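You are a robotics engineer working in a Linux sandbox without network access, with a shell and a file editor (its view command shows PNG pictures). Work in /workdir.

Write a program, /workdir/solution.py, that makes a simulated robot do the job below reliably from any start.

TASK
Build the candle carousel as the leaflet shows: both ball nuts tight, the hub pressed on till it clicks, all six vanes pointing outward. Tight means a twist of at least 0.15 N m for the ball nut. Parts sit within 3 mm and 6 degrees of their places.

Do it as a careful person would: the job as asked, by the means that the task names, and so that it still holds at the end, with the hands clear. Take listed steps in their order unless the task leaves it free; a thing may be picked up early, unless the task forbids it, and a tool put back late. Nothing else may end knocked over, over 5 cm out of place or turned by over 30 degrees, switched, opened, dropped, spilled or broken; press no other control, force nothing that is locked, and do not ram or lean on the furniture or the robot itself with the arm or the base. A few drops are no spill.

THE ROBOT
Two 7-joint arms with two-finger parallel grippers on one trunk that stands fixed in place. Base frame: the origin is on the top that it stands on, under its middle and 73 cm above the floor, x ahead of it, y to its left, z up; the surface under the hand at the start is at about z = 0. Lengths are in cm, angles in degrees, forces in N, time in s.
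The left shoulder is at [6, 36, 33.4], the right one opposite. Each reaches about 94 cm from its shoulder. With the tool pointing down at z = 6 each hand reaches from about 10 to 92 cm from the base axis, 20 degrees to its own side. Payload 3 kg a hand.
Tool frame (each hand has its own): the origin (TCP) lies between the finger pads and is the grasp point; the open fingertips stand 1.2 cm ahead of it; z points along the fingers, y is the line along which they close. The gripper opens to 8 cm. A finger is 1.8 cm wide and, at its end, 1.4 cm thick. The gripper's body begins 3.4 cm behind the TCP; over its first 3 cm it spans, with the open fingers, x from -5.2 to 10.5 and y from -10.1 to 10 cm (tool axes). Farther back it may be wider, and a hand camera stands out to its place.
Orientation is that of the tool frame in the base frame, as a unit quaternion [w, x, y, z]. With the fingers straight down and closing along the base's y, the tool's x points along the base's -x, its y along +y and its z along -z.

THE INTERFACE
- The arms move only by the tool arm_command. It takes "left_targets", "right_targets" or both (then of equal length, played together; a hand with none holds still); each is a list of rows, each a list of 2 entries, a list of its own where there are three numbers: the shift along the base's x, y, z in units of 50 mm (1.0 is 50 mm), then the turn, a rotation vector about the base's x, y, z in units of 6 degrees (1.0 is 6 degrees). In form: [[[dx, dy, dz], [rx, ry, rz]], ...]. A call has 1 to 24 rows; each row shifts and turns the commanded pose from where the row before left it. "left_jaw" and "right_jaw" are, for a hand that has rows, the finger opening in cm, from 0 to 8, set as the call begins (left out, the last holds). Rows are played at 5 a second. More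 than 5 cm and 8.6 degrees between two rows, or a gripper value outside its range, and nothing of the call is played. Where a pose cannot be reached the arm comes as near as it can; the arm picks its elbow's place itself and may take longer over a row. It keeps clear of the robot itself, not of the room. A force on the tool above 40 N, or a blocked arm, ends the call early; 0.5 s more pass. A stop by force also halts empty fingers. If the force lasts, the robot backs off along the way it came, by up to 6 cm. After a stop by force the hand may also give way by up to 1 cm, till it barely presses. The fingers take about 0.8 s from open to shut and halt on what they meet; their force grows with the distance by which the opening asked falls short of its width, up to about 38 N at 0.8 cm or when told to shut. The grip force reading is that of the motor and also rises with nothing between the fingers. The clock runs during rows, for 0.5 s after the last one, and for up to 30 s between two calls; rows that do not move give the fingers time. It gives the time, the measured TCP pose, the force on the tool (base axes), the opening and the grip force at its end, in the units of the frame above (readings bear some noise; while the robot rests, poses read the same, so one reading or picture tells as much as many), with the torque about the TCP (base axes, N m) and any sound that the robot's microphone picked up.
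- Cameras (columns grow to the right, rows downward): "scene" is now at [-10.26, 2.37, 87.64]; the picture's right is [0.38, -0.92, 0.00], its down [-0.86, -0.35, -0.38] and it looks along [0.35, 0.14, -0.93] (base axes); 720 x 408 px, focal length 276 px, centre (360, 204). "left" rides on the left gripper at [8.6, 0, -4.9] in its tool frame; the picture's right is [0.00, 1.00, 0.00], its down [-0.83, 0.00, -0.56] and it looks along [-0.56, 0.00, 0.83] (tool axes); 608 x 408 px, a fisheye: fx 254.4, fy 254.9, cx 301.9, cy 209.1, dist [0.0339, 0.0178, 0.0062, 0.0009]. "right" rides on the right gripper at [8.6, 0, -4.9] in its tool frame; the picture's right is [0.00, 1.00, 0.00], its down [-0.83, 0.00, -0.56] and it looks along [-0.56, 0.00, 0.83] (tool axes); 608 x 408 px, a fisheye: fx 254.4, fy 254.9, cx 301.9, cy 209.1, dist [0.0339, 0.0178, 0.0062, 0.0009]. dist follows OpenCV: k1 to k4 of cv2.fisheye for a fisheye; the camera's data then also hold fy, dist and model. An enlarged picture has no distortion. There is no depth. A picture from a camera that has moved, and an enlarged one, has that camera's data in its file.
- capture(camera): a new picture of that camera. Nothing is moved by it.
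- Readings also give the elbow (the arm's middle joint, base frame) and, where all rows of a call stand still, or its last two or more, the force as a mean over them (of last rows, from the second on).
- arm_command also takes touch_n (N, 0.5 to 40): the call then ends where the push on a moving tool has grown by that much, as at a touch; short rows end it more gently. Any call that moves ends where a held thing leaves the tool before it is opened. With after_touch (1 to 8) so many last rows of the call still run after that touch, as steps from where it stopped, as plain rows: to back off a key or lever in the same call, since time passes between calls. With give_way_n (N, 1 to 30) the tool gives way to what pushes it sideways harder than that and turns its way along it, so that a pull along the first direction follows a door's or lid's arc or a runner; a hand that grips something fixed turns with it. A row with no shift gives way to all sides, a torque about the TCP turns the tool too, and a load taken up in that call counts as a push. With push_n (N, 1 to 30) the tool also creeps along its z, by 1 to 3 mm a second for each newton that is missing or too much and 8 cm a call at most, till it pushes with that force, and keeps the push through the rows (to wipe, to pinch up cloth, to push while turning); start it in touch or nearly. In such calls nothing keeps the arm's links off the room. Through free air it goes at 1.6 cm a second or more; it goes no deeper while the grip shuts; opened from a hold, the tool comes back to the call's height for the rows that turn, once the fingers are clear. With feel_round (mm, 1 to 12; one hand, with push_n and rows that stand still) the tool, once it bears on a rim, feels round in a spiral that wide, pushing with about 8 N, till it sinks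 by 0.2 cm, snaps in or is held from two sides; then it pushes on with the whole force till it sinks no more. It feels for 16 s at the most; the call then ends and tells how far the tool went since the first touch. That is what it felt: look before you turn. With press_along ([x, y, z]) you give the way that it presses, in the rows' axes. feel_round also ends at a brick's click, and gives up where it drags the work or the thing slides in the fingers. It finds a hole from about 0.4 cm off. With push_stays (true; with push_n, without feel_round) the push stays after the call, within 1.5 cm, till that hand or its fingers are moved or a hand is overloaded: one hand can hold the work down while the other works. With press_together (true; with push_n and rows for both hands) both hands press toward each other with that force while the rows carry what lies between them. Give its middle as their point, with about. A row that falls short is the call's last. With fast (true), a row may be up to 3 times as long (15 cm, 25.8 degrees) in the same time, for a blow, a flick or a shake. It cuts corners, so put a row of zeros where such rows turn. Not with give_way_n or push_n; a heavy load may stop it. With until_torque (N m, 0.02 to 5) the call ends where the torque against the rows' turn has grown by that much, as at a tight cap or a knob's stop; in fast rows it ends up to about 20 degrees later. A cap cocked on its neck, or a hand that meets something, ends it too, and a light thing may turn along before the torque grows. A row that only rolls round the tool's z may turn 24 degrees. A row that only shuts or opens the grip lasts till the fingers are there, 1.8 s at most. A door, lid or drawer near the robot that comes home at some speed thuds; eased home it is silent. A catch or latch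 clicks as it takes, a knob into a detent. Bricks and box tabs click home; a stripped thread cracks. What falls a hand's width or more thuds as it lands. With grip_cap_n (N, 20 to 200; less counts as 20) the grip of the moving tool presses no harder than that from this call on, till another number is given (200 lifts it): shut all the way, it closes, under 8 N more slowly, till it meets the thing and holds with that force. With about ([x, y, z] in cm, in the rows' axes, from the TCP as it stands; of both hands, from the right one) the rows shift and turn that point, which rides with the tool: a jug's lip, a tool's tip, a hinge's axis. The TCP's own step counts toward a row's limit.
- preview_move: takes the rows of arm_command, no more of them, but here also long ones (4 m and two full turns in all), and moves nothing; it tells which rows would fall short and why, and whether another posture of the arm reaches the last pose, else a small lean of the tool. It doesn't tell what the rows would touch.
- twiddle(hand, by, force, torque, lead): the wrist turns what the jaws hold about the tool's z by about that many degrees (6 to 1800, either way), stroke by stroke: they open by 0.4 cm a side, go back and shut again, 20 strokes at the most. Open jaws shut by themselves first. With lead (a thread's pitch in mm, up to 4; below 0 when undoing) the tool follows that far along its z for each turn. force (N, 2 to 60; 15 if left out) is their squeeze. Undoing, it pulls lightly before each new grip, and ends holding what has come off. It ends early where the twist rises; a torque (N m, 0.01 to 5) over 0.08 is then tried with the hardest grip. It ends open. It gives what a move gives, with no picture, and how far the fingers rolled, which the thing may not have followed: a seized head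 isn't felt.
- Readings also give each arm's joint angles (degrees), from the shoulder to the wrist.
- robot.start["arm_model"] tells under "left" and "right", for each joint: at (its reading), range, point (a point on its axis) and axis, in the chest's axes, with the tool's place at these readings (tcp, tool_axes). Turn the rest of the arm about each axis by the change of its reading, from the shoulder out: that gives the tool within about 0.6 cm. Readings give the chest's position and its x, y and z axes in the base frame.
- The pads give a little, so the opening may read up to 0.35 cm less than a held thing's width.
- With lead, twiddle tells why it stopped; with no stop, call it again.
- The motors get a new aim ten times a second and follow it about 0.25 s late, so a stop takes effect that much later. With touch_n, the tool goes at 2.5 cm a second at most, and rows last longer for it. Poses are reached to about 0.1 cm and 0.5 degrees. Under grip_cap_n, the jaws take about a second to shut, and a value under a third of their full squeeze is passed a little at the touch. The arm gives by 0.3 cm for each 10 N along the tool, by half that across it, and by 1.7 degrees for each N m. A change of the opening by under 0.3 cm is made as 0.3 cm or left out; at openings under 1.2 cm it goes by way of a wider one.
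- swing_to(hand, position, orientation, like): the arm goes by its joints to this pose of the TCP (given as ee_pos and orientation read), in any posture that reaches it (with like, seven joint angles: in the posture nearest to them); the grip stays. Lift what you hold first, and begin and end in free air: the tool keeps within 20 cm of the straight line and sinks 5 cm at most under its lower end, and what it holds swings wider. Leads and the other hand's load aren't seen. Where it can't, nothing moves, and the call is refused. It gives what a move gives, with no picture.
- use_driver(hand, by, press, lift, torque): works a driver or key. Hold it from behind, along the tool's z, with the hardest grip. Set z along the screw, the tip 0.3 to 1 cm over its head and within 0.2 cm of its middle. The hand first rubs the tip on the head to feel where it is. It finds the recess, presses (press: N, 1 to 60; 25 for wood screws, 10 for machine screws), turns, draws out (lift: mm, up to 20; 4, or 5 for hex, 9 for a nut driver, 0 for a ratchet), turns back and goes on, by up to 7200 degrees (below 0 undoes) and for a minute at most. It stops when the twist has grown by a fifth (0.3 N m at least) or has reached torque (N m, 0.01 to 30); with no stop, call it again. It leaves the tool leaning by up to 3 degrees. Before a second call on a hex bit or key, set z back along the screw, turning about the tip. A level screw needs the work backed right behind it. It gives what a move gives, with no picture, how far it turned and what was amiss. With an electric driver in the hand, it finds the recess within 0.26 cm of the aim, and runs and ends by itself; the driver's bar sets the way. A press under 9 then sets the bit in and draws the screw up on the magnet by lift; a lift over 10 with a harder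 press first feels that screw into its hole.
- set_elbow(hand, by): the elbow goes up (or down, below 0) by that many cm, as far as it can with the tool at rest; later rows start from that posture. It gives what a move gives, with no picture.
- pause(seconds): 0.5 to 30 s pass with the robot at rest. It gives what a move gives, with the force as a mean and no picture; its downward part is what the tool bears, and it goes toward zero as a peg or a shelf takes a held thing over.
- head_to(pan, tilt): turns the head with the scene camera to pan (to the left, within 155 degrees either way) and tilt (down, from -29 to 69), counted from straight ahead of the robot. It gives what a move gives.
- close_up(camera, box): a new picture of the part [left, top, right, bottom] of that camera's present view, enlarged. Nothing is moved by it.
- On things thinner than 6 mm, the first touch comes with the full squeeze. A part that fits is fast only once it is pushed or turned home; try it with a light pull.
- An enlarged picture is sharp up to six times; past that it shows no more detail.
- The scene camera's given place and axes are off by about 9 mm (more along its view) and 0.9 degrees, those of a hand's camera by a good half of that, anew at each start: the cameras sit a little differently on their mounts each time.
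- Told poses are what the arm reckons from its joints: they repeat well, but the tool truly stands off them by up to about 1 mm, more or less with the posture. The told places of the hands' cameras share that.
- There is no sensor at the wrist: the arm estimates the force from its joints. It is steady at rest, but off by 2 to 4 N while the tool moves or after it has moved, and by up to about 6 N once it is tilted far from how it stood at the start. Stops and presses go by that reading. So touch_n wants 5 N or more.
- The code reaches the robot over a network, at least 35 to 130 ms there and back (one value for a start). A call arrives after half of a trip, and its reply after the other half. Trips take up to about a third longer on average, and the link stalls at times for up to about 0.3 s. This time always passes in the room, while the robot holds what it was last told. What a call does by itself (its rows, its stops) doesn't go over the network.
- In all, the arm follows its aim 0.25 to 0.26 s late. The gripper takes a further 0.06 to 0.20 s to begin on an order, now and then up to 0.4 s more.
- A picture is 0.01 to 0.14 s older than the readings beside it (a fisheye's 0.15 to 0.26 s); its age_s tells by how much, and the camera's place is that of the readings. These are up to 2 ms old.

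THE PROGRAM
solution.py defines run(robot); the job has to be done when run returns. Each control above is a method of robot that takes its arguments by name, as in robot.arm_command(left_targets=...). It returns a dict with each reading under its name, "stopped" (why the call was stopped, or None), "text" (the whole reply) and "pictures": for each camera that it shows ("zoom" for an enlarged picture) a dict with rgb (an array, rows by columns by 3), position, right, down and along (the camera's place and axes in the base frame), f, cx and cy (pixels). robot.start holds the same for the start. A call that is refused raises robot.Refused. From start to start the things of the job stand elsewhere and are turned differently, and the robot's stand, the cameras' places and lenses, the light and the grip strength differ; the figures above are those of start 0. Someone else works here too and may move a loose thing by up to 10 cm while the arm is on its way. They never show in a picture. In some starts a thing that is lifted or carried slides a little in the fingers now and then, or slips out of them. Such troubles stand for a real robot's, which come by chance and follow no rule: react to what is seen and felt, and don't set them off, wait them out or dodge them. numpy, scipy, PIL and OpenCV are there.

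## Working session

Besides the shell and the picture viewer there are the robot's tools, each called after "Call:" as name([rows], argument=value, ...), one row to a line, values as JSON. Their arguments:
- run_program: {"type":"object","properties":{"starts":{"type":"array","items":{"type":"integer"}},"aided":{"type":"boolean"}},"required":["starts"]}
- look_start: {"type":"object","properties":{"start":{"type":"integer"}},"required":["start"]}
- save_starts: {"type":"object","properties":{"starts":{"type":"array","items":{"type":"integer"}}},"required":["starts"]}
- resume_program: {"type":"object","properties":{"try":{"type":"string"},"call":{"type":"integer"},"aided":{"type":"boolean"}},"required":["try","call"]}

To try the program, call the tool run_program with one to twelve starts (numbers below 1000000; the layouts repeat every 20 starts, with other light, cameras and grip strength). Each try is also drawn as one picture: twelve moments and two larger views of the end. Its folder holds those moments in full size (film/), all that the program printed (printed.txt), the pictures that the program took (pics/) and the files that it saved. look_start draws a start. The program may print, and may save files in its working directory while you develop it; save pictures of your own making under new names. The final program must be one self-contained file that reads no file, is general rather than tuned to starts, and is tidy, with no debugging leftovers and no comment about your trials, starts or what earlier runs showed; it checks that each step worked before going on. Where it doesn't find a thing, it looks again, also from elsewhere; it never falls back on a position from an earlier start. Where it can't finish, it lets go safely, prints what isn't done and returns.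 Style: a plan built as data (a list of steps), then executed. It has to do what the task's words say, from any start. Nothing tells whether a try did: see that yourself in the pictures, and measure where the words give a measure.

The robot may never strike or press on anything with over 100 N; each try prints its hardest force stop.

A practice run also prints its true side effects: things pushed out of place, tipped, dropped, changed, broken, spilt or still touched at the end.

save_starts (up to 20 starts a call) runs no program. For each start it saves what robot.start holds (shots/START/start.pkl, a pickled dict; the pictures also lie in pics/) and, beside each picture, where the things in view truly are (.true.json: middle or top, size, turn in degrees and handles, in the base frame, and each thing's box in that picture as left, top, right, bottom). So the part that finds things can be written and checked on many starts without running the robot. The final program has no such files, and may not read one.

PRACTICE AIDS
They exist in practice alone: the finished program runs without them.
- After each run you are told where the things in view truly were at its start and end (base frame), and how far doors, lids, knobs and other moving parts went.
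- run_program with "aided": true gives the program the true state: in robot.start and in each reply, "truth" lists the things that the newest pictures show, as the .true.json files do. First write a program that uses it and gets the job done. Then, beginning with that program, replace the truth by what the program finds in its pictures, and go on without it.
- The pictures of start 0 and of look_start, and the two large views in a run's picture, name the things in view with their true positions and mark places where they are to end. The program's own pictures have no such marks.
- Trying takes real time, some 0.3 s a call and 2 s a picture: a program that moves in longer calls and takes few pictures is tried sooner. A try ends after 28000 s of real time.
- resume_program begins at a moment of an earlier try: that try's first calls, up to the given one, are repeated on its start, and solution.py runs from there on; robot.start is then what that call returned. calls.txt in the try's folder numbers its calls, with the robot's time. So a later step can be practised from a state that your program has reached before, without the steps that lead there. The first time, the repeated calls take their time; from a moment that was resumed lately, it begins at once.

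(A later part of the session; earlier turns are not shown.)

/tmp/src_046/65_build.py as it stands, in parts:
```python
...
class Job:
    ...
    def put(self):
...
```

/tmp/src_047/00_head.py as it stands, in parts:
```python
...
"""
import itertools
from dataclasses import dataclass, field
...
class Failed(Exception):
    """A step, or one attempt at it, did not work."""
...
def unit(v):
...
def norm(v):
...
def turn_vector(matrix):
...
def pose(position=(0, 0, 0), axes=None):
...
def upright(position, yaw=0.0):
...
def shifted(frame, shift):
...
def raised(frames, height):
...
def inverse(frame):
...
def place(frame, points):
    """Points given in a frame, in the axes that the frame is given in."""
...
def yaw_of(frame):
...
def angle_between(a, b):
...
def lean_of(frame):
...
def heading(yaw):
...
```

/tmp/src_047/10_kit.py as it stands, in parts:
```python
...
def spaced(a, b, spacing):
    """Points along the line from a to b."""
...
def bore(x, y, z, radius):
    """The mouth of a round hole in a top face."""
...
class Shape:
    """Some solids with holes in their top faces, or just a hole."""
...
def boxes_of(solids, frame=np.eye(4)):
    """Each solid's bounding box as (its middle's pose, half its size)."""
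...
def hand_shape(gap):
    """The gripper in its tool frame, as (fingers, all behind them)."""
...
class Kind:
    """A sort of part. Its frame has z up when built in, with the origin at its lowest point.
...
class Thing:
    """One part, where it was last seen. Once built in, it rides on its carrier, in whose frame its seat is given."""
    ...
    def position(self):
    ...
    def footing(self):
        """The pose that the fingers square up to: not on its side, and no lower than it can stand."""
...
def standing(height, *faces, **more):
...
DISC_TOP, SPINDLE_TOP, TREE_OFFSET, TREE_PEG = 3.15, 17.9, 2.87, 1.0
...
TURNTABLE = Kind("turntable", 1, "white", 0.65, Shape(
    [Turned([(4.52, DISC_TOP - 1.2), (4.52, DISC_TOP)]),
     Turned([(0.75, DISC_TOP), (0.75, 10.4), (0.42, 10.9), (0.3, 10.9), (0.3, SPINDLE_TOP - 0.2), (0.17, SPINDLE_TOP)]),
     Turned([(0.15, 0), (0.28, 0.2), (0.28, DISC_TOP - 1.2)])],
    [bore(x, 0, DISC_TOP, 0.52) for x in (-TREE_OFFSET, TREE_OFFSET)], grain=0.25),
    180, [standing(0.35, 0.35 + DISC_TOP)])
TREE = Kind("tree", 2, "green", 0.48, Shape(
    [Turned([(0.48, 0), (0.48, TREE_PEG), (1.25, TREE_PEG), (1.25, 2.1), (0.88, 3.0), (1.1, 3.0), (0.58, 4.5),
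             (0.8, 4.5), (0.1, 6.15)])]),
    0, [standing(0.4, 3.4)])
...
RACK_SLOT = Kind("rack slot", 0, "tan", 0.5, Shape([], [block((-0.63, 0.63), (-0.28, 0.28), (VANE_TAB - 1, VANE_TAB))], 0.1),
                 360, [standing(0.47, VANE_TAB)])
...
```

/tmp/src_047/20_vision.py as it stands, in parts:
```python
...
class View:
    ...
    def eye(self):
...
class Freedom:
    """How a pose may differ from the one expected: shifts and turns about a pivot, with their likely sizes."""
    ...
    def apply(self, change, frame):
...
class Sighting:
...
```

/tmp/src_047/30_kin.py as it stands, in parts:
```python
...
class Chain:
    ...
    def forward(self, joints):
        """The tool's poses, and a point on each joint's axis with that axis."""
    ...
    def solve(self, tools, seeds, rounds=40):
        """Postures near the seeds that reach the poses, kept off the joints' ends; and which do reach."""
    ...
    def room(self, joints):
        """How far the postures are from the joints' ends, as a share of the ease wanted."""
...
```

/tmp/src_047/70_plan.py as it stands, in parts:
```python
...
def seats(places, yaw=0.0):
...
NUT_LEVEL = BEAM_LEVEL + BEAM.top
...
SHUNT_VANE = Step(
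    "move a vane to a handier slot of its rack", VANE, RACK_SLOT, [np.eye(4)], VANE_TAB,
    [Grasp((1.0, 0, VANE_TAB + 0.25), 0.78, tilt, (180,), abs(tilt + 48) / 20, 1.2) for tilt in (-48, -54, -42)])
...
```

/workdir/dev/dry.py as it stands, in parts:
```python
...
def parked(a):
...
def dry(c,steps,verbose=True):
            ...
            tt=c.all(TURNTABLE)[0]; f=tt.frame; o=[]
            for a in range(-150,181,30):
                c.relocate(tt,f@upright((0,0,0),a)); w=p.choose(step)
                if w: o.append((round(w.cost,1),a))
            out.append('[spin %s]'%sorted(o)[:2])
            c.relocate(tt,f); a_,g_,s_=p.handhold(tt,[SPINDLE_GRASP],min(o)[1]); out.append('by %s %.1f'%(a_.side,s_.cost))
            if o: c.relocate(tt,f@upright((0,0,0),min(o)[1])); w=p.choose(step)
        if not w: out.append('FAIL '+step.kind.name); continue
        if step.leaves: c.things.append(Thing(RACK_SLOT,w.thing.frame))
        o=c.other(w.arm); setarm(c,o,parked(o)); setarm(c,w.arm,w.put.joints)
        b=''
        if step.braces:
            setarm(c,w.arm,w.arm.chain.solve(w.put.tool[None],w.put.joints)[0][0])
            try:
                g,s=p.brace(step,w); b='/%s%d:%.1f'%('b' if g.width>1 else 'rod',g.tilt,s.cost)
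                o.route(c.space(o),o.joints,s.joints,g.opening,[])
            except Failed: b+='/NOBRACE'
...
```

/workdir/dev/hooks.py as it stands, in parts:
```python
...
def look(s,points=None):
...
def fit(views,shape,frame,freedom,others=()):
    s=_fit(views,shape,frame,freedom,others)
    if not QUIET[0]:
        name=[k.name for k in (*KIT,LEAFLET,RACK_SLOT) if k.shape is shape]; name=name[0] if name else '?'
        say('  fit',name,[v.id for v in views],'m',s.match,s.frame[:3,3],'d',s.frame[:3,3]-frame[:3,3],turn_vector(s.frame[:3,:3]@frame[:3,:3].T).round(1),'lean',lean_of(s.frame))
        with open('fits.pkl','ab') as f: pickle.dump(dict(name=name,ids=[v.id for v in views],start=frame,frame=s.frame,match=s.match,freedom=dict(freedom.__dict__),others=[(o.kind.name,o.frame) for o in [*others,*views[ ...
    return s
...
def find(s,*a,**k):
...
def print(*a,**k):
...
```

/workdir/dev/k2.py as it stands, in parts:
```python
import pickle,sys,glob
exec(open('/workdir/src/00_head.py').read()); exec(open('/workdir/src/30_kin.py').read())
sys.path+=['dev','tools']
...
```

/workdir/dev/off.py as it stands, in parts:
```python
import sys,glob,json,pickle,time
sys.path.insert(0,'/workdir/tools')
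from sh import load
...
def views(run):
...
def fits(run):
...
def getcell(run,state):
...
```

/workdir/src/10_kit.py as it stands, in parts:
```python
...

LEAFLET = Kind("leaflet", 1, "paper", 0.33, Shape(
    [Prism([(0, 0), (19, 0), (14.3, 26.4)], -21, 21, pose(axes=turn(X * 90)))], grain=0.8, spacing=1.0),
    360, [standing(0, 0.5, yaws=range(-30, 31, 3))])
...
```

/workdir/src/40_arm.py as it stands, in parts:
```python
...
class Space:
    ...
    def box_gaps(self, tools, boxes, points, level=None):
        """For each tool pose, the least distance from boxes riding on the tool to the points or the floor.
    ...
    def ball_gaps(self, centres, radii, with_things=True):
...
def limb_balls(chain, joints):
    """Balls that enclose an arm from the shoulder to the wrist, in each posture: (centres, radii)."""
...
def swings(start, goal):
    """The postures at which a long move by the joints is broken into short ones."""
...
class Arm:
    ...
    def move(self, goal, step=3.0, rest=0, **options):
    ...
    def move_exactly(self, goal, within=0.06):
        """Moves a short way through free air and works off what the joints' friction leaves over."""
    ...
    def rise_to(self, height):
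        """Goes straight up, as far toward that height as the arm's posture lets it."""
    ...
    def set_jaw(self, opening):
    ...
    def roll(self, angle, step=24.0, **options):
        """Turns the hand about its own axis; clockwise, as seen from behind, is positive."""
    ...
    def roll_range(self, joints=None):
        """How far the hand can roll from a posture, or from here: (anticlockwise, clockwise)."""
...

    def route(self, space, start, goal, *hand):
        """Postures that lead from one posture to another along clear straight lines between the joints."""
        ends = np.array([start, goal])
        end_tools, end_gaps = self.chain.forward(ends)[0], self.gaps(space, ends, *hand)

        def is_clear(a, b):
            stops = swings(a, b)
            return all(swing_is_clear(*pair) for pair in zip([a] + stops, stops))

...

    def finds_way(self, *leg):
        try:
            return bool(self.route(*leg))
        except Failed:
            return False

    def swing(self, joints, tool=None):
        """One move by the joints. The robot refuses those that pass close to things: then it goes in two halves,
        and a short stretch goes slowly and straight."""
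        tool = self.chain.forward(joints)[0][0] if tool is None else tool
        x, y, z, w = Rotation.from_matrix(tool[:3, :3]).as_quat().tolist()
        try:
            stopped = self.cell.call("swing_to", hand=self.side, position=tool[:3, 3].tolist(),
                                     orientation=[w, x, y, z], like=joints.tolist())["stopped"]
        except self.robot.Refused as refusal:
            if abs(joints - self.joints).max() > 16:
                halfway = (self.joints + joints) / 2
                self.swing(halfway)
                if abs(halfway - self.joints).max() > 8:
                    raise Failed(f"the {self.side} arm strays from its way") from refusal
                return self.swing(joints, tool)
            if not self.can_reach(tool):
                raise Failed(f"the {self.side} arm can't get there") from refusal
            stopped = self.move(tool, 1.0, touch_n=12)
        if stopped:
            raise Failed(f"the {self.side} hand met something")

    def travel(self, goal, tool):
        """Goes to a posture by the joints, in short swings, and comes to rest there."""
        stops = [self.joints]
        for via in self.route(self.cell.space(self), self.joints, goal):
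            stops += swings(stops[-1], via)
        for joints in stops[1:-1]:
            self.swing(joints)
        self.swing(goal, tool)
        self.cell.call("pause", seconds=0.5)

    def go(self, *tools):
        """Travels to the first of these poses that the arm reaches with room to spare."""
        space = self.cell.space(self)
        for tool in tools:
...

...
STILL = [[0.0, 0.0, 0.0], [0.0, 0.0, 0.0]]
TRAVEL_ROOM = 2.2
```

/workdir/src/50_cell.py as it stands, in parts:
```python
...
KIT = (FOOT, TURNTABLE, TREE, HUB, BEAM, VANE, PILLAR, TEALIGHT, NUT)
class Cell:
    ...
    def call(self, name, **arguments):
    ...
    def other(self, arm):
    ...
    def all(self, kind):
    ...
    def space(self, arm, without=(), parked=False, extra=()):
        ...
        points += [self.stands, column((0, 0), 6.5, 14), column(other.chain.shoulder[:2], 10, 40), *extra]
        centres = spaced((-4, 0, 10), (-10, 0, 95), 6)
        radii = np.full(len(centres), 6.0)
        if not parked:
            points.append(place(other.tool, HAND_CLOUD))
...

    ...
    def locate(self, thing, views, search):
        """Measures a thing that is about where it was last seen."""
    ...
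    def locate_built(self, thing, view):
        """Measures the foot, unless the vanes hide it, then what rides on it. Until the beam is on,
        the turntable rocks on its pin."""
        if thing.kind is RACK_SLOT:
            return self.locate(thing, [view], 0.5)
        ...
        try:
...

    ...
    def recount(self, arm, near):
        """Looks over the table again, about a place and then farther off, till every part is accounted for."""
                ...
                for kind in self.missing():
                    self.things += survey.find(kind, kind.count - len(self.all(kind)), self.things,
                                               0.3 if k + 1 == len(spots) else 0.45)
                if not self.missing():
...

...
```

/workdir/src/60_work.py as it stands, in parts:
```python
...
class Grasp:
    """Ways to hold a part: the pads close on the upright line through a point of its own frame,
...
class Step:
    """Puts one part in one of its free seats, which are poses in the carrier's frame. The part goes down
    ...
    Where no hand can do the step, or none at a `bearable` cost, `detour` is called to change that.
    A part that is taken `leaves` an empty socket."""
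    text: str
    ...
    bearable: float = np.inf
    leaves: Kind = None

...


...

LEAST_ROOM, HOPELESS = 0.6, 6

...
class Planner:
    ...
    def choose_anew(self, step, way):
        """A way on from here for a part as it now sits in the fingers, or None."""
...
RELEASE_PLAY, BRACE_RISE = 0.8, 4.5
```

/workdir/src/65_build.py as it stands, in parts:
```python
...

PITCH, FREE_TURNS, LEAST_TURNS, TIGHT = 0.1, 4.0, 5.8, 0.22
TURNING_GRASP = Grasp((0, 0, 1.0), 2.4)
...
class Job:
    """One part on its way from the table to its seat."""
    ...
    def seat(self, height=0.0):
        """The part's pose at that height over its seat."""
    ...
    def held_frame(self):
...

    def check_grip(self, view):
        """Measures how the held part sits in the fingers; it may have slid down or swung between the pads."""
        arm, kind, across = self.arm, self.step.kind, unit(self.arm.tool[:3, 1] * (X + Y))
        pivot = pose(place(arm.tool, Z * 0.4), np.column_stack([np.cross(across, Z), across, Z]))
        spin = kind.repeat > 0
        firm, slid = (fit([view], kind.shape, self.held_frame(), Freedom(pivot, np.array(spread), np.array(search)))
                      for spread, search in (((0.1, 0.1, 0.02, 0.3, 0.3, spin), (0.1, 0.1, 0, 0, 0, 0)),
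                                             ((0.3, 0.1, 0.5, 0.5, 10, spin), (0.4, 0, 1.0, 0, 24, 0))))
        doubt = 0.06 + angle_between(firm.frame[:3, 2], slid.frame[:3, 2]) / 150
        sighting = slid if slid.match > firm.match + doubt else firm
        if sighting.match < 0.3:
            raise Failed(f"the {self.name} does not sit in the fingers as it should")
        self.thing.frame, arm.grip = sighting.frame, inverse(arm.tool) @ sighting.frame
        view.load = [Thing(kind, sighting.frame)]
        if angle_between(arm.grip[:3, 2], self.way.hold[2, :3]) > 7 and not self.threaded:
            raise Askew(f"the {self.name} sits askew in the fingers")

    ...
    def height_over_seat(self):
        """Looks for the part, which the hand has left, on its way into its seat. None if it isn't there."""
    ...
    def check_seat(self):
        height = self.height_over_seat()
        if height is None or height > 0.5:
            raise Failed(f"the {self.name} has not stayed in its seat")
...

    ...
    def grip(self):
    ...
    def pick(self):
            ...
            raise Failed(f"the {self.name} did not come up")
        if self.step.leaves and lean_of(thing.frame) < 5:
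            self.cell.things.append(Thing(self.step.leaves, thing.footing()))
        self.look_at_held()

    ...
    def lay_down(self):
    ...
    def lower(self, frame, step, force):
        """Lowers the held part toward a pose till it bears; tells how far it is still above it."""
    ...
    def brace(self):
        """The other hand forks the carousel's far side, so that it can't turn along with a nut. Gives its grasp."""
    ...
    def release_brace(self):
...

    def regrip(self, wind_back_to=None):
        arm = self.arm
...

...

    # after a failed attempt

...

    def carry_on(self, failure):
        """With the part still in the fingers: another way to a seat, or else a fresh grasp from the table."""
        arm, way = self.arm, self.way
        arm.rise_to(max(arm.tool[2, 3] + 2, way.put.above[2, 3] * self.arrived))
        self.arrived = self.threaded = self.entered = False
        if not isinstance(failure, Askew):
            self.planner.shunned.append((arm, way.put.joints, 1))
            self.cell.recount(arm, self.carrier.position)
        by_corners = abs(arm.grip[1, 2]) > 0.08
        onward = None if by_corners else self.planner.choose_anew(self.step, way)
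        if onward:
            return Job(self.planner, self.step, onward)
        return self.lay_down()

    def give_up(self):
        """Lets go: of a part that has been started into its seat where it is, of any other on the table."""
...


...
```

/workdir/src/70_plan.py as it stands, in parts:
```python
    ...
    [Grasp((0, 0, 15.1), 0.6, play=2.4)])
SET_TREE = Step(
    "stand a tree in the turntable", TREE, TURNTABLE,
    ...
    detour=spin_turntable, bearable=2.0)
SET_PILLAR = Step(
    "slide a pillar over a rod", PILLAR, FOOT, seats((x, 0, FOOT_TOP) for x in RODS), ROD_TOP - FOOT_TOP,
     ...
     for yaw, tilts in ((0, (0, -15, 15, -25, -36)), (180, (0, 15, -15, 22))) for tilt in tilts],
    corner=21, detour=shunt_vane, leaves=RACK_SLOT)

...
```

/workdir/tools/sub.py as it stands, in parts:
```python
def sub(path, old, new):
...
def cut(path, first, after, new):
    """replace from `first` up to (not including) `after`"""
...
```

```bash
cd /workdir && cat tools/sub.py && cat > /tmp/e1.py <<'E'
import sys; sys.path.insert(0,'/workdir/tools')
from sub import sub,cut
A='/workdir/src/40_arm.py'
sub(A,'''    def route(self, space, start, goal, *hand):''','''    def way_out(self, space, joints, *hand):
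        """The straight shift that takes the hand from a cramped posture to where it has room to swing,
        and the posture there. Where nothing helps, the shift is zero."""
        tool, gap = self.chain.forward(joints)[0][0], self.gaps(space, joints[None], *hand)[0]
        lines = [Z * np.r_[1, 2:17:2][:, None]]
        if gap > LEAST_ROOM:
            lines += [unit(heading(yaw) + Z * slope) * np.arange(1, 5)[:, None]
                      for yaw in np.arange(0, 360, 45.0) for slope in (0, 1)]
        options = [(gap + 0.2, np.zeros(3), joints)]
        for shifts in lines:
            if max(option[0] for option in options) > TRAVEL_ROOM - 0.1:
                break
            path, reached = self.chain.solve(np.array([shifted(tool, shift) for shift in shifts]), joints, 10)
            gaps = self.gaps(space, path, *hand)
            free = np.cumprod(reached & (self.chain.room(path) > 0.15) & (gaps > gap - 0.15)).sum()
            options += list(zip(np.minimum(gaps, TRAVEL_ROOM) - 0.025 * norm(shifts), shifts, path))[:free]
        return max(options, key=lambda option: option[0])[1:]

    def route(self, space, start, goal, *hand):''')
cut(A,'    def finds_way(self, *leg):','    def swing(self','''    def finds_way(self, space, start, goal, *hand):
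        try:
            return bool(self.route(space, *(self.way_out(space, end, *hand)[1] for end in (start, goal)), *hand))
        except Failed:
            return False

''')
cut(A,'    def travel(self, goal, tool):','    def go(self','''    def creep(self, tool):
        if self.move(tool, 1.5, rest=1, touch_n=12):
            raise Failed(f"the {self.side} hand met something")

    def travel(self, goal, tool):
        """Goes to a posture and comes to rest there: in short swings, but straight and slowly where there is little room."""
        space = self.cell.space(self)
        way_out, (way_in, porch) = self.way_out(space, self.joints)[0], self.way_out(space, goal)
        if way_out.any():
            self.creep(shifted(self.tool, way_out))
        stops = [self.joints]
        for via in self.route(space, self.joints, porch):
            stops += swings(stops[-1], via)
        for joints in stops[1:-1]:
            self.swing(joints)
        self.swing(porch, shifted(tool, way_in))
        self.cell.call("pause", seconds=0.5)
        if way_in.any():
            self.creep(tool)

''')
sub(A,'''            stopped = self.move(tool, 1.0, touch_n=12)
        if stopped:''','''            return self.creep(tool)
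        if stopped:''')
sub(A,'TRAVEL_ROOM = 2.2','TRAVEL_ROOM, LEAST_ROOM = 2.2, 0.6')
sub('/workdir/src/60_work.py','LEAST_ROOM, HOPELESS = 0.6, 6','HOPELESS = 6')
C='/workdir/src/50_cell.py'
sub(C,'''        centres = spaced((-4, 0, 10), (-10, 0, 95), 6)
        radii = np.full(len(centres), 6.0)
''','''        mast = spaced((-4, 0, 10), (-10, 0, 95), 6)
        centres, radii = np.vstack([mast, other.chain.shoulder]), np.r_[np.full(len(mast), 6.0), 13]
''')
E
python3 /tmp/e1.py && cat /tmp/p17.py
```

```text
def sub(path, old, new):
    path=path if path.startswith('/') else '/workdir/'+path
    s=open(path).read()
    assert s.count(old)==1, (path, s.count(old), old)
    open(path,'w').write(s.replace(old,new))
def cut(path, first, after, new):
    """replace from `first` up to (not including) `after`"""
    path=path if path.startswith('/') else '/workdir/'+path
    s=open(path).read(); a=s.index(first); b=s.index(after,a) if after else len(s)
    open(path,'w').write(s[:a]+new+s[b:])
exec(open('/workdir/dev/dry.py').read())
c=getcell('050_start78',3); a=c.left
sp=c.space(a); print(a.chain.low,a.chain.high)
for dz in np.arange(0,7,1.):
    j,ok=a.chain.solve(raised(a.tool,dz)[None],a.joints); T=a.chain.forward(j)[0]; f,b=hand_shape(a.gap)
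    print(dz,j.round(),a.gaps(sp,j),sp.box_gaps(T,boxes_of(b[:3]),sp.base),sp.box_gaps(T,boxes_of(b[3:4]),sp.base),sp.box_gaps(T,boxes_of(b),sp.points),sp.box_gaps(T,boxes_of(f),sp.points))
g=parked(a)
for dz in (6.5,13,20,26,32):
    j=np.clip(a.chain.solve(raised(a.tool,dz)[None],a.joints,12)[0][0],a.chain.low+6,a.chain.high-6)
    path=a.joints+np.linspace(0,1,9)[:,None]*(j-a.joints); print(dz,a.gaps(sp,path), a.gaps(sp,j+np.linspace(0,1,9)[:,None]*(g-j)))
```

```bash
cd /workdir && cat > /tmp/e2.py <<'E'
import sys; sys.path.insert(0,'/workdir/tools')
from sub import sub,cut
B='/workdir/src/65_build.py'
cut(B,'    def check_grip(self, view):','        if sighting.match < 0.3:','''    def check_grip(self, view):
        """Measures how the held part sits in the fingers; it may have slid down or swung between the pads."""
        arm, kind, across = self.arm, self.step.kind, unit(self.arm.tool[:3, 1] * (X + Y))
        pivot = pose(place(arm.tool, Z * 0.4), np.column_stack([np.cross(across, Z), across, Z]))
        tight = Freedom(pivot, np.array([0.1, 0.1, 0.02, 0.3, 0.3, kind.repeat > 0]), np.array([0.1, 0.1, 0, 0, 0, 0]))
        loose = Freedom(pivot, np.array([0.3, 0.1, 0.5, 0.5, 10, kind.repeat > 0]), np.array([0.4, 0, 1.0, 0, 24, 0]))
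        firm = fit([view], kind.shape, self.held_frame(), tight)

        def merit(one):
            doubt = 0.06 + min(angle_between(firm.frame[:3, 2], one.frame[:3, 2]) / 150, 0.2)
            return one.match - doubt * (one is not firm)

        swung = [loose.apply(np.r_[0, 0, 0, 0, angle, 0], self.held_frame())
                 for angle in (range(-75, 76, 25) if firm.match < 0.42 else [0])]
        sighting = max([firm] + [fit([view], kind.shape, start, loose) for start in swung], key=merit)
''')
sub(B,'''        if self.step.leaves and lean_of(thing.frame) < 5:
            self.cell.things.append(Thing(self.step.leaves, thing.footing()))''','''        if self.step.put_back and lean_of(thing.frame) < 5:
            self.cell.things.append(Thing(self.step.put_back.carrier, thing.footing()))''')
cut(B,'    def regrip(self, wind_back_to=None):','    # after a failed attempt','''    def regrip(self, at):
        """Takes a fresh grip on the nut with the tool at that point, after winding back if the wrist is near its end."""
        arm = self.arm
        if arm.gap < self.way.grasp.width + 0.35:
            arm.set_jaw(self.way.grasp.width + RELEASE_PLAY)
        unwind = arm.roll_range()[1] < 70
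        if unwind and arm.roll(arm.roll_range()[0]):
            raise Failed("the hand met something")
        if unwind or norm((arm.tool[:3, 3] - at)[:2]) > 0.15:
            arm.creep(pose(at, arm.tool[:3, :3]))
        arm.set_jaw(0)
        if abs(arm.gap - self.way.grasp.width) > 0.35:
            raise Failed(f"the fingers lost the {self.name}")

    def screw(self):
        """Runs the nut down in long strokes, the carousel free to centre itself under the hand. Then, with the
        carousel held fast, turns on in short ones till the twist keeps rising at once from each fresh grip."""
        arm, hold = self.arm, TURNING_GRASP.tool(0)
        self.lower(self.seat(), 0.1, 5)
        arm.held = None
        arm.set_jaw(self.way.grasp.opening)
        arm.move_exactly(upright(np.r_[self.seat()[:2, 3], self.thing.position[2]], yaw_of(arm.tool @ inverse(hold))) @ hold)
        grasp = self.brace()
        start, stalls = arm.tool[:3, 3] + Z * self.turns * PITCH, 0
        lowest = max(self.seat()[2, 3], NUT_LEVEL) + hold[2, 3]
        while stalls < 3:
            if self.turns > MOST_TURNS:
                self.turns = FREE_TURNS
                raise Failed(f"the {self.name} does not get tight")
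            self.regrip(np.r_[start[:2], max(start[2] - self.turns * PITCH + 0.05, lowest)])
            yaw, stroke = yaw_of(arm.tool), min(arm.roll_range()[1], max(LEAST_TURNS - self.turns, 0) * 360 + SHORT_STROKE)
            if self.turns < FREE_TURNS:
                stopped = arm.move(raised(arm.tool, -PITCH)) or arm.roll(stroke)
            else:
                if self.helper.gap > grasp.width + 0.3:
                    self.helper.set_jaw(0)
                if abs(self.helper.gap - grasp.width) > 0.3:
                    raise Failed("the other hand missed the carousel")
                stopped = arm.roll(stroke, 12 if self.turns < LEAST_TURNS else 6, until_torque=TIGHT)
            stalls = stalls + 1 if stopped and self.turns > LEAST_TURNS else max(stalls - 1, 0)
            self.turns += ((yaw - yaw_of(arm.tool) + 20) % 360 - 20) / 360
        self.regrip(np.r_[start[:2], arm.tool[2, 3]])
        arm.roll(SHORT_STROKE, 5)
        arm.set_jaw(self.way.grasp.width + RELEASE_PLAY)
        self.release_brace()
        self.cell.locate(self.carrier, [self.cell.other(arm).look()], 1.0)

''')
sub(B,'PITCH, FREE_TURNS, LEAST_TURNS, TIGHT = 0.1, 4.0, 5.8, 0.22','PITCH, FREE_TURNS, LEAST_TURNS, MOST_TURNS = 0.1, 4.0, 5.75, 8.0\nSHORT_STROKE, TIGHT = 36.0, 0.22')
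sub(B,'''            height = self.height_over_seat()
            if height is not None and height < 0.35''','''            with contextlib.suppress(Failed):
                cell.locate_built(self.carrier, arm.look())
            height = self.height_over_seat()
            if height is not None and height < 0.35''')
sub('/workdir/src/00_head.py','import itertools','import contextlib\nimport itertools')
cut(B,'    def carry_on(self, failure):','    def give_up','''    def carry_on(self, failure):
        """With the part still in the fingers: another way to a seat, or else back to the table for a fresh grasp."""
        arm, way = self.arm, self.way
        arm.rise_to(max(arm.tool[2, 3] + 2, way.put.above[2, 3] * self.arrived))
        self.arrived = self.threaded = self.entered = False
        if not isinstance(failure, Askew):
            self.planner.shunned.append((arm, way.put.joints, 1))
            self.cell.recount(arm, self.carrier.position)
        by_corners = abs(arm.grip[1, 2]) > 0.08
        for step in () if by_corners else (self.step, self.step.put_back):
            if onward := step and self.planner.choose_anew(step, way):
                return Job(self.planner, step, onward)
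        return self.lay_down()

''')
W='/workdir/src/60_work.py'
sub(W,'    A part that is taken `leaves` an empty socket."""','    A part that can\'t stand by itself leaves an empty socket; `put_back` is the step that takes it to one."""')
sub(W,'    leaves: Kind = None','    put_back: "Step" = None')
P='/workdir/src/70_plan.py'
cut(P,'SET_TREE = Step(','SET_PILLAR','''SHUNT_TREE = Step(
    "stand a tree in its holder", TREE, HOLDER_HOLE, [np.eye(4)], TREE_PEG, [])
SET_TREE = Step(
    "stand a tree in the turntable", TREE, TURNTABLE,
    seats((x, 0, DISC_TOP - TREE_PEG) for x in (-TREE_OFFSET, TREE_OFFSET)), TREE_PEG,
    [Grasp((0, 0, z), 2.5, tilt, cost=cost) for z, tilt, cost in ((1.25, -55, 0), (1.3, -57.5, 0.1), (1.4, -60, 0.2))],
    detour=spin_turntable, bearable=2.0, put_back=SHUNT_TREE)
''')
sub(P,'leaves=RACK_SLOT','put_back=SHUNT_VANE')
K='/workdir/src/10_kit.py'
sub(K,'''
LEAFLET = Kind(''','''HOLDER_HOLE = Kind("holder's hole", 0, "tan", 0.5, Shape([], [bore(0, 0, TREE_PEG, 0.52)], 0.1), 0, [standing(0.4, TREE_PEG)])

LEAFLET = Kind(''')
C='/workdir/src/50_cell.py'
sub(C,'        if thing.kind is RACK_SLOT:','        if thing.kind not in KIT:')
sub(C,'''                    self.things += survey.find(kind, kind.count - len(self.all(kind)), self.things,
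''','''                    self.things += survey.find(kind, kind.count - len(self.all(kind)), [t for t in self.things if t.kind.count],
''')
E
python3 /tmp/e2.py && sed -i 's/LEAFLET,RACK_SLOT)/LEAFLET,RACK_SLOT,HOLDER_HOLE)/g' dev/hooks.py && sed -i 's/if step.leaves: c.things.append(Thing(RACK_SLOT,w.thing.frame))/if step.put_back: c.things.append(Thing(step.put_back.carrier,w.thing.frame))/' dev/dry.py
cat > /tmp/p21.py <<'E'
exec(open('/workdir/dev/dry.py').read())
c=getcell('050_start78',3); a=c.left
t=time.process_time(); sp=c.space(a); s,j=a.way_out(sp,a.joints); print(s,a.gaps(sp,np.array([a.joints,j])),time.process_time()-t)
print(a.finds_way(sp,a.joints,parked(a)))
c=getcell('050_start68','r1'); a=c.right
t=time.process_time(); sp=c.space(a); j0=a.chain.solve(raised(a.tool,1.5)[None],a.joints)[0][0]; s,j=a.way_out(sp,j0); print(s,a.gaps(sp,np.array([j0,j])),time.process_time()-t)
V=views('050_start68'); grip=a.grip.copy()
class W: pass
for k in (54,55,56,59,60,63,68):
    v=V[k]; T=v.meta['tool']; x,y,z,w=Rotation.from_matrix(T[:3,:3]).as_quat()
    c.reading.update({'right_ee_pos':T[:3,3].tolist(),'right_orientation':[w,x,y,z]}); a.grip=grip.copy()
    job=Job.__new__(Job); job.arm=a; job.step=SET_TREE; job.thing=a.held; job.name='tree'; job.threaded=False; job.way=W(); job.way.hold=inverse(grip)
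    t=time.process_time()
    try: job.check_grip(v); r='ok'
    except Failed as e: r=str(e)
    print(k,r,lean_of(job.thing.frame).round(1),a.grip[:3,3],turn_vector(a.grip[:3,:3]@grip[:3,:3].T),round(time.process_time()-t,1))
    if k==56: g56=a.grip.copy()
E
python3 /tmp/p21.py
```

```text
[0. 1. 0.] [1.68 2.19] 0.17758223399999995
False
[ 0.  0. 16.] [0.57 2.  ] 0.06946848599999988
54 ok 1.0 [-2.04 -0.06  1.72] [-0.03 -0.32 -0.04] 1.0
55 the tree sits askew in the fingers 29.8 [-0.63 -0.08  1.83] [ 0.1  29.7   0.37] 0.9
56 the tree sits askew in the fingers 30.2 [-0.6  -0.07  1.87] [ 0.21 30.32 -0.05] 1.2
59 the tree sits askew in the fingers 30.1 [-0.62 -0.07  1.87] [ 0.17 30.27  0.16] 1.0
60 the tree sits askew in the fingers 30.3 [-0.6  -0.11  1.89] [ 0.43 30.48  0.65] 1.1
63 the tree sits askew in the fingers 30.0 [-0.64 -0.08  1.87] [ 0.22 30.09  0.15] 1.0
68 the tree does not sit in the fingers as it should 30.0 [-1.87 -0.12  2.02] [ 0. -0. -0.] 1.0
```

```bash
cd /workdir && cat > /tmp/p22.py <<'E'
exec(open('/workdir/dev/dry.py').read())
c=getcell('050_start78',3); a=c.left
sp=c.space(a); print(a.tool[:3,3],a.joints)
for d in (Z,unit(Y+Z),Y,unit(X+Z)):
  sh=d*np.arange(0,17,1.)[:,None]
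  j,ok=a.chain.solve(np.array([shifted(a.tool,s) for s in sh]),a.joints,10); T=a.chain.forward(j)[0]; f,b=hand_shape(a.gap)
  print(d,'\n gaps',a.gaps(sp,j),'\n ok',ok*1,'\n room',a.chain.room(j))
  if d is Z: print(' base',sp.box_gaps(T,boxes_of(b[:3]),sp.base)+.6,'\n cam',sp.box_gaps(T,boxes_of(b[3:4]),sp.base)-.7,'\n body',sp.box_gaps(T,boxes_of(b),sp.points),'\n limb',sp.ball_gaps(*limb_balls(a.chain,j))+1.2)
E
python3 /tmp/p22.py
```

```text
[26.99  9.69  6.77] [ 50.9   4.8   0.6 166.3   0.4   9.2  20.6]
[0. 0. 1.] 
 gaps [1.67 1.67 1.68 1.68 1.82 2.3  2.3  2.3  2.3  2.3  2.3  2.3  2.3  2.3  2.3  2.3  2.3 ] 
 ok [1 1 1 1 1 1 1 1 1 1 1 1 1 1 1 1 1] 
 room [0.77 0.73 0.7  0.68 0.66 0.65 0.65 0.65 0.66 0.68 0.71 0.74 0.78 0.82 0.87 0.93 1.  ]
 base [3.6 3.6 3.6 3.6 3.6 3.6 3.6 3.6 3.6 3.6 3.6 3.6 3.6 3.6 3.6 3.6 3.6] 
 cam [2.3 2.3 2.3 2.3 2.3 2.3 2.3 2.3 2.3 2.3 2.3 2.3 2.3 2.3 2.3 2.3 2.3] 
 body [1.67 1.67 1.68 1.68 1.82 2.35 3.   3.   3.   3.   3.   3.   3.   3.   3.   3.   3.  ] 
 limb [12.59 12.73 12.69 12.69 12.74 12.83 12.96 13.04 13.02 13.04 13.1  13.2  13.34 13.37 13.36 13.4  13.47]
[0.   0.71 0.71] 
 gaps [ 1.67  2.03  1.94  1.33  0.72  0.11 -0.25  0.94  2.18  2.3   2.3   2.3   2.3   2.3   2.3   2.3   2.3 ] 
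 ok [1 1 1 1 1 1 1 0 0 0 0 0 0 0 0 0 0] 
 room [0.77 0.65 0.53 0.41 0.3  0.2  0.1  0.1  0.1  0.1  0.1  0.1  0.1  0.1  0.1  0.1  0.1 ]
[0. 1. 0.] 
 gaps [ 1.67  2.17  1.43  0.57 -0.29 -0.86 -0.79 -1.35 -1.57 -1.64 -1.73 -1.33 -0.7  -0.16  0.6   1.48  2.3 ] 
 ok [1 1 1 1 1 1 0 0 0 0 0 0 0 0 0 0 0] 
 room [0.77 0.64 0.51 0.38 0.25 0.13 0.1  0.1  0.1  0.1  0.1  0.1  0.1  0.1  0.1  0.1  0.1 ]
[0.71 0.   0.71] 
 gaps [ 1.67  1.06  0.45 -0.15 -0.48  0.05  0.8   0.76  1.13  1.02  0.5   0.44  0.8   1.23  1.95  2.3   2.3 ] 
 ok [1 1 1 1 1 1 1 1 1 1 1 1 1 1 1 1 1] 
 room [0.77 0.82 0.88 0.94 1.   1.08 1.15 1.23 1.32 1.41 1.51 1.61 1.71 1.82 1.93 2.04 2.16]
```

```bash
cd /workdir && cat > /tmp/e3.py <<'E'
import sys; sys.path.insert(0,'/workdir/tools')
from sub import sub,cut
A='/workdir/src/40_arm.py'
cut(A,'    def way_out(self','    def route(self','''    def way_out(self, space, joints, *hand):
        """The straight shift that takes the hand from a cramped posture to where it has room to swing, and would
        still have it a little farther on; with the posture there. Where nothing helps, the shift is zero."""
        tool, gap = self.chain.forward(joints)[0][0], self.gaps(space, joints[None], *hand)[0]
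        lines = [Z * np.r_[1, 2:19:2][:, None]]
        lines += [unit(heading(yaw) + Z * slope) * np.arange(1, 6)[:, None]
                  for yaw in np.arange(0, 360, 45.0) for slope in (0, 1) if gap > 0.2]
        best = (gap + 0.2, np.zeros(3), joints)
        for shifts in lines:
            if best[0] > TRAVEL_ROOM - 0.15:
                break
            path, reached = self.chain.solve(np.array([shifted(tool, shift) for shift in shifts]), joints, 10)
            gaps = self.gaps(space, path, *hand)
            free = np.cumprod(reached & (self.chain.room(path) > 0.15) & (gaps > gap - 0.15)).sum()
            merits = np.minimum(np.minimum(gaps[:-1], gaps[1:]), TRAVEL_ROOM) - 0.02 * norm(shifts[:-1])
            best = max([best, *zip(merits[:free], shifts, path)], key=lambda option: option[0])
        return best[1:]

''')
E
python3 /tmp/e3.py; sed -i 's/^class W: pass/class W: pass\n_f=fit\ndef fit(*a):\n    s=_f(*a); print(round(s.match,2),round(lean_of(s.frame)),end=" | "); return s/' /tmp/p21.py; python3 /tmp/p21.py
```

```text
[0. 0. 6.] [1.68 2.3 ] 0.06358834099999999
True
[-2.12  0.    2.12] [0.57 2.3 ] 0.32280498300000005
0.18 1 | 0.21 50 | 0.21 19 | 0.35 12 | 0.63 1 | 0.59 1 | 0.18 21 | 0.18 52 | 54 ok 1.0 [-2.04 -0.06  1.72] [-0.03 -0.32 -0.04] 1.1
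0.29 1 | 0.21 61 | 0.18 50 | 0.29 7 | 0.34 4 | 0.76 30 | 0.38 42 | 0.29 93 | 55 the tree sits askew in the fingers 29.8 [-0.63 -0.08  1.83] [ 0.1  29.7   0.37] 0.9
0.24 1 | 0.14 62 | 0.13 61 | 0.08 13 | 0.26 4 | 0.59 30 | 0.6 30 | 0.19 94 | 56 the tree sits askew in the fingers 30.2 [-0.6  -0.07  1.87] [ 0.21 30.32 -0.05] 1.1
0.34 0 | 0.17 59 | 0.21 49 | 0.33 6 | 0.36 4 | 0.36 4 | 0.7 30 | 0.28 92 | 59 the tree sits askew in the fingers 30.1 [-0.62 -0.07  1.87] [ 0.17 30.27  0.16] 1.0
0.23 1 | 0.13 66 | 0.1 58 | 0.09 14 | 0.29 4 | 0.58 30 | 0.44 31 | 0.17 93 | 60 the tree sits askew in the fingers 30.3 [-0.6  -0.11  1.89] [ 0.43 30.48  0.65] 1.1
0.32 0 | 0.2 61 | 0.18 58 | 0.33 7 | 0.36 4 | 0.36 4 | 0.72 30 | 0.28 91 | 63 the tree sits askew in the fingers 30.0 [-0.64 -0.08  1.87] [ 0.22 30.09  0.15] 1.0
0.19 1 | 0.11 60 | 0.11 59 | 0.2 24 | 0.29 3 | 0.4 29 | 0.39 31 | 0.14 64 | 68 the tree does not sit in the fingers as it should 30.0 [-1.87 -0.12  2.02] [ 0. -0. -0.] 1.1
```

```bash
cd /workdir && cat > /tmp/e4.py <<'E'
import sys; sys.path.insert(0,'/workdir/tools')
from sub import sub,cut
B='/workdir/src/65_build.py'
sub(B,'''            return one.match - doubt * (one is not firm)
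''','''            return one.match > 0.3, one.match - doubt * (one is not firm)
''')
E
python3 /tmp/e4.py; cat > /tmp/p23.py <<'E'
exec(open('/workdir/dev/off.py').read())
import collections
K={k.name:k for k in KIT}
n=collections.Counter(); M=collections.defaultdict(list)
for run in sorted(glob.glob('/workdir/runs/%s_*'%sys.argv[1])):
    run=run.split('/')[-1]; V=None
    for f in fits(run):
        fr=f['freedom']
        if np.allclose(fr['spread'][:5],[0.1,0.1,0.02,0.3,0.3]):
            M[f['name']].append(f['match'])
            if f['match']<0.42:
                V=V or views(run); v=V[f['ids'][0]]; kind=K[f['name']]; v.load=[]
                loose=Freedom(fr['pivot'],np.array([0.3,0.1,0.5,0.5,10,kind.repeat>0]),np.array([0.4,0,1.0,0,24,0]))
                firm=Sighting(f['frame'],f['match'])
                def merit(one):
                    doubt=0.06+min(angle_between(firm.frame[:3,2],one.frame[:3,2])/150,0.2)
                    return one.match>0.3,one.match-doubt*(one is not firm)
                S=[fit([v],kind.shape,loose.apply(np.r_[0,0,0,0,a,0],f['start']),loose) for a in range(-75,76,25)]
                s=max([firm]+S,key=merit); old=S[3] if merit(S[3])[1]>firm.match else firm
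                n[f['name']]+=1
                if s is not old: print(run,f['name'],f['ids'],'firm %.2f'%firm.match,'old %.2f %.0f'%(old.match,angle_between(firm.frame[:3,2],old.frame[:3,2])),'new %.2f %.0f'%(s.match,angle_between(firm.frame[:3,2],s.frame[:3,2])),flush=True)
print(n); print({k:np.percentile(v,[2,10,50]).round(2).tolist() for k,v in M.items()})
E
(python3 /tmp/p23.py 047 > /tmp/o1.txt &) ; python3 /tmp/p23.py 050; sleep 20; cat /tmp/o1.txt
```

```text
050_start60 tree [61] firm 0.42 old 0.42 0 new 0.57 4
050_start66 beam [94] firm 0.21 old 0.51 16 new 0.66 28
050_start67 ball nut [95] firm 0.40 old 0.71 17 new 0.80 0
050_start68 tree [55] firm 0.32 old 0.32 0 new 0.76 30
050_start68 tree [56] firm 0.24 old 0.24 0 new 0.60 31
050_start68 tree [59] firm 0.34 old 0.34 0 new 0.70 30
050_start68 tree [60] firm 0.23 old 0.23 0 new 0.45 32
050_start68 tree [63] firm 0.31 old 0.31 0 new 0.73 30
050_start68 tree [64] firm 0.24 old 0.24 0 new 0.42 32
050_start68 tree [67] firm 0.31 old 0.31 0 new 0.72 30
050_start68 tree [68] firm 0.30 old 0.30 0 new 0.60 30
050_start75 tealight [25] firm 0.23 old 0.80 1 new 0.80 1
Counter({'tree': 10, 'vane': 2, 'beam': 1, 'ball nut': 1, 'tealight': 1})
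{'tealight': [0.55, 0.65, 0.8], 'turntable': [0.8, 0.82, 0.87], 'tree': [0.24, 0.32, 0.65], 'pillar': [0.66, 0.68, 0.72], 'beam': [0.55, 0.7, 0.83], 'ball nut': [0.49, 0.63, 0.72], 'hub': [0.65, 0.66, 0.7], 'vane': [0.5, 0.56, 0.7]}
047_start34 beam [79] firm 0.02 old 0.92 17 new 0.92 17
047_start34 beam [80] firm 0.21 old 0.21 0 new 0.61 59
047_start47 beam [77] firm 0.12 old 0.94 15 new 0.95 15
Counter({'beam': 5, 'vane': 2})
{'tealight': [0.56, 0.67, 0.83], 'turntable': [0.79, 0.79, 0.84], 'tree': [0.55, 0.57, 0.65], 'pillar': [0.65, 0.67, 0.72], 'beam': [0.16, 0.65, 0.81], 'ball nut': [0.59, 0.61, 0.71], 'hub': [0.65, 0.67, 0.73], 'vane': [0.47, 0.56, 0.7]}
```

```bash
cd /workdir && sed -i 's/firm.match < 0.42/firm.match < 0.5/' src/65_build.py && for r in 047_start34 047_start47 050_start66; do echo == $r; a=$(grep -n "WAY beam" runs/$r/log.txt | head -1 | cut -d: -f1); b=$(grep -n "TROUBLE the beam" runs/$r/log.txt | head -1 | cut -d: -f1); sed -n "$((b-22)),$((b))p" runs/$r/log.txt | cut -c1-200; done
```

```text
== 047_start34
  fit foot [77] m 0.82 [34.86 14.05 -0.01] d [-0.02 -0.03 -0.01] [-0.1  0.   0.7] lean 0.11
  fit ? [77] m 0.62 [34.88 14.01  0.54] d [ 0.03 -0.04 -0.01] [-1.9 -1.5  2.4] lean 2.49
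  #363 arm_c l 5 {'touch_n': 10} t 581.8 [34.14  9.7  21.5 ] F [-0.4 -0.1  0.5] g 2.73  
  #364 arm_c l 5 {'touch_n': 10} t 583.3 [34.22  9.71 20.33] F [-0.3  0.   1.2] g 2.73  
  fit beam [78] m 0.72 [34.44 14.65 18.81] d [ 0.01 -0.02 -0.  ] [ 0. -0. -0.] lean 0.39
  fit beam [78] m 0.7 [34.44 14.64 18.8 ] d [ 0.01 -0.03 -0.01] [ 0. -0. -0.] lean 0.39
  fit ? [78, 77] m 0.61 [34.87 14.01  0.53] d [-0.01 -0.   -0.01] [-0.  0.  0.] lean 2.5
  #366 arm_c l 3  t 585.1 [34.21  9.72 20.22] F [ 0.3 -0.6  1.1] g 2.73  
  #367 arm_c l 3  t 586.3 [34.21  9.72 20.22] F [ 0.3 -0.6  1.2] g 2.73  
  #368 arm_c l 3  t 587.5 [34.22  9.72 20.21] F [0.4 0.1 1.6] g 2.73  
  #369 arm_c l 3  t 588.6 [34.18  9.66 20.15] F [ 0.4 -0.3  1.7] g 2.73  
  #370 arm_c l 3  t 589.8 [34.18  9.67 20.14] F [1.  0.5 1.6] g 2.73  
  #371 arm_c l 8 {'touch_n': 7} t 592.0 [34.24  9.63 19.66] F [-0.2 -0.2  8.1] g 2.73  
  #372 arm_c l 3 {'push_n': 8, 'feel_round': 3, 'press_along': [0, 0, -1]} t 596.7 [34.41  9.69 19.  ] F [1.7 0.8 1.8] g 2.69 in row 3 (left hand): it sank and bears again, or is held from two sides 
  #373 arm_c l 5 {'touch_n': 10} t 598.3 [34.53  9.37 18.4 ] F [0.7 0.3 0.4] g 2.73 in row 5 (left hand): the force on the tool changed by as much as was as 
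  fit beam [79] m 0.02 [34.75 14.37 16.91] d [-0.01  0.06 -0.  ] [-0.  0. -0.] lean 0.24
  fit beam [79] m 0.92 [34.71 14.25 18.56] d [-0.05 -0.07  1.64] [17.3 -0.8  0.4] lean 17.6
  #375 arm_c l 3 {'touch_n': 10} t 599.7 [34.69  9.43 17.61] F [ 0.3 -0.2  2.1] g 2.73  
  #376 arm_c l 5 {'touch_n': 10} t 601.3 [34.66  9.41 16.56] F [-0.6 -0.9  5.7] g 2.73  
  fit beam [80] m 0.21 [34.96 14.12 15.21] d [ 0.08  0.02 -0.  ] [0.1 0.  0.7] lean 0.34
  fit beam [80] m 0.0 [34.88 14.1  15.21] d [0. 0. 0.] [ 0. -0. -0.] lean 0.42
SAID the beam does not sit in the fingers as it should; trying again
TROUBLE the beam does not sit in the fingers as it should
== 047_start47
== 050_start66
  #467 arm_c r 6  t 694.1 [34.56  6.59 21.82] F [-1.   1.1 -0.3] g 2.74   
  fit beam [92] m 0.87 [36.61 14.31 20.27] d [ 0.01  0.01 -0.02] [-0.1 -0.   0. ] lean 1.67
  fit beam [92] m 0.9 [36.65 14.42 20.23] d [ 0.04  0.12 -0.05] [ 0.1 -0.3  0.1] lean 1.5
  fit ? [92] m 0.8 [34.3  16.85 -0.  ] d [ 0.07  0.08 -0.  ] [0.1 0.1 0.3] lean 0.11
  fit foot [92] m 0.81 [34.26 16.82 -0.04] d [-0.05 -0.02 -0.04] [-0.   0.1 -0.2] lean 0.1
  fit ? [92] m 0.83 [34.28 16.81  0.5 ] d [ 0.02 -0.02 -0.  ] [ 0.5 -0.2  0.8] lean 0.56
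  #469 arm_c r 4 {'touch_n': 10} t 697.4 [32.06  8.94 21.52] F [ 0.6  1.2 -0.1] g 2.74   
  #470 arm_c r 5 {'touch_n': 10} t 698.9 [32.13  8.91 20.45] F [2.  0.5 1.7] g 2.74   
  fit beam [93] m 0.72 [34.23 16.63 18.91] d [-0.    0.01 -0.01] [-0.1  0.1 -0. ] lean 0.29
  fit beam [93] m 0.73 [34.24 16.65 18.91] d [ 0.    0.03 -0.02] [-0.   0.1 -0. ] lean 0.35
  fit ? [93, 92] m 0.81 [34.26 16.82  0.49] d [-0.02  0.01 -0.01] [-0.1 -0.  -0.6] lean 0.43
  #472 arm_c r 3  t 700.8 [32.15  8.93 20.2 ] F [1.3 0.4 1.3] g 2.74   
  #473 arm_c r 3  t 702.0 [32.13  9.05 20.17] F [0.7 0.2 0.7] g 2.74   
  #474 arm_c r 3  t 703.1 [32.14  8.94 20.15] F [0.6 0.5 0.5] g 2.74   
  #475 arm_c r 3  t 704.3 [32.14  8.94 20.15] F [0.7 0.5 0.5] g 2.74   
  #476 arm_c r 3  t 705.5 [32.    9.03 20.12] F [ 0.5 -0.1  0.3] g 2.74   
  #477 arm_c r 8 {'touch_n': 7} t 707.7 [32.17  8.97 19.64] F [0.1 0.7 3.3] g 2.74   
  #478 arm_c r 3 {'push_n': 8, 'feel_round': 3, 'press_along': [0, 0, -1]} t 715.4 [32.16  8.78 15.95] F [-0.2  0.8  0.2] g 2.74 in row 3 (right hand): it sank and bears again, or is held from two sid
  #479 arm_c r 15 {'touch_n': 7} t 719.0 [32.19  8.8  18.89] F [-1.4  0.9 -2.7] g 2.74   
  fit beam [94] m 0.21 [34.26 16.47 17.35] d [-0.04 -0.05  0.  ] [ 0.  -0.1  0.2] lean 0.24
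  fit beam [94] m 0.51 [34.3  16.49 19.6 ] d [ 0.01 -0.02  2.26] [15.7 -4.6 -0.1] lean 16.39
SAID the beam sits askew in the fingers; trying again
TROUBLE the beam sits askew in the fingerssed: invalid option -- '2'
Usage: sed [OPTION]... {script-only-if-no-other-script} [input-file]...

  -n, --quiet, --silent
                 suppress automatic printing of pattern space
      --debug
                 annotate program execution
  -e script, --expression=script
                 add the script to the commands to be executed
  -f script-file, --file=script-file
                 add the contents of script-file to the commands to be executed
  --follow-symlinks
                 follow symlinks when processing in place
  -i[SUFFIX], --in-place[=SUFFIX]
                 edit files in place (makes backup if SUFFIX supplied)
  -l N, --line-length=N
                 specify the desired line-wrap length for the 'l' command
  --posix
                 disable all GNU extensions.
  -E, -r, --regexp-extended
                 use extended regular expressions in the script
                 (for portability use POSIX -E).
  -s, --separate
                 consider files as separate rather than as a single,
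                 continuous long stream.
      --sandbox
                 operate in sandbox mode (disable e/r/w commands).
  -u, --unbuffered
                 load minimal amounts of data from the input files and flush
                 the output buffers more often
  -z, --null-data
                 separate lines by NUL characters
      --help     display this help and exit
      --version  output version information and exit

If no -e, --expression, -f, or --file option is given, then the first
non-option argument is taken as the sed script to interpret.  All
remaining arguments are names of input files; if no input files are
specified, then the standard input is read.

GNU sed home page: <https://www.gnu.org/software/sed/>.
General help using GNU software: <https://www.gnu.org/gethelp/>.
```

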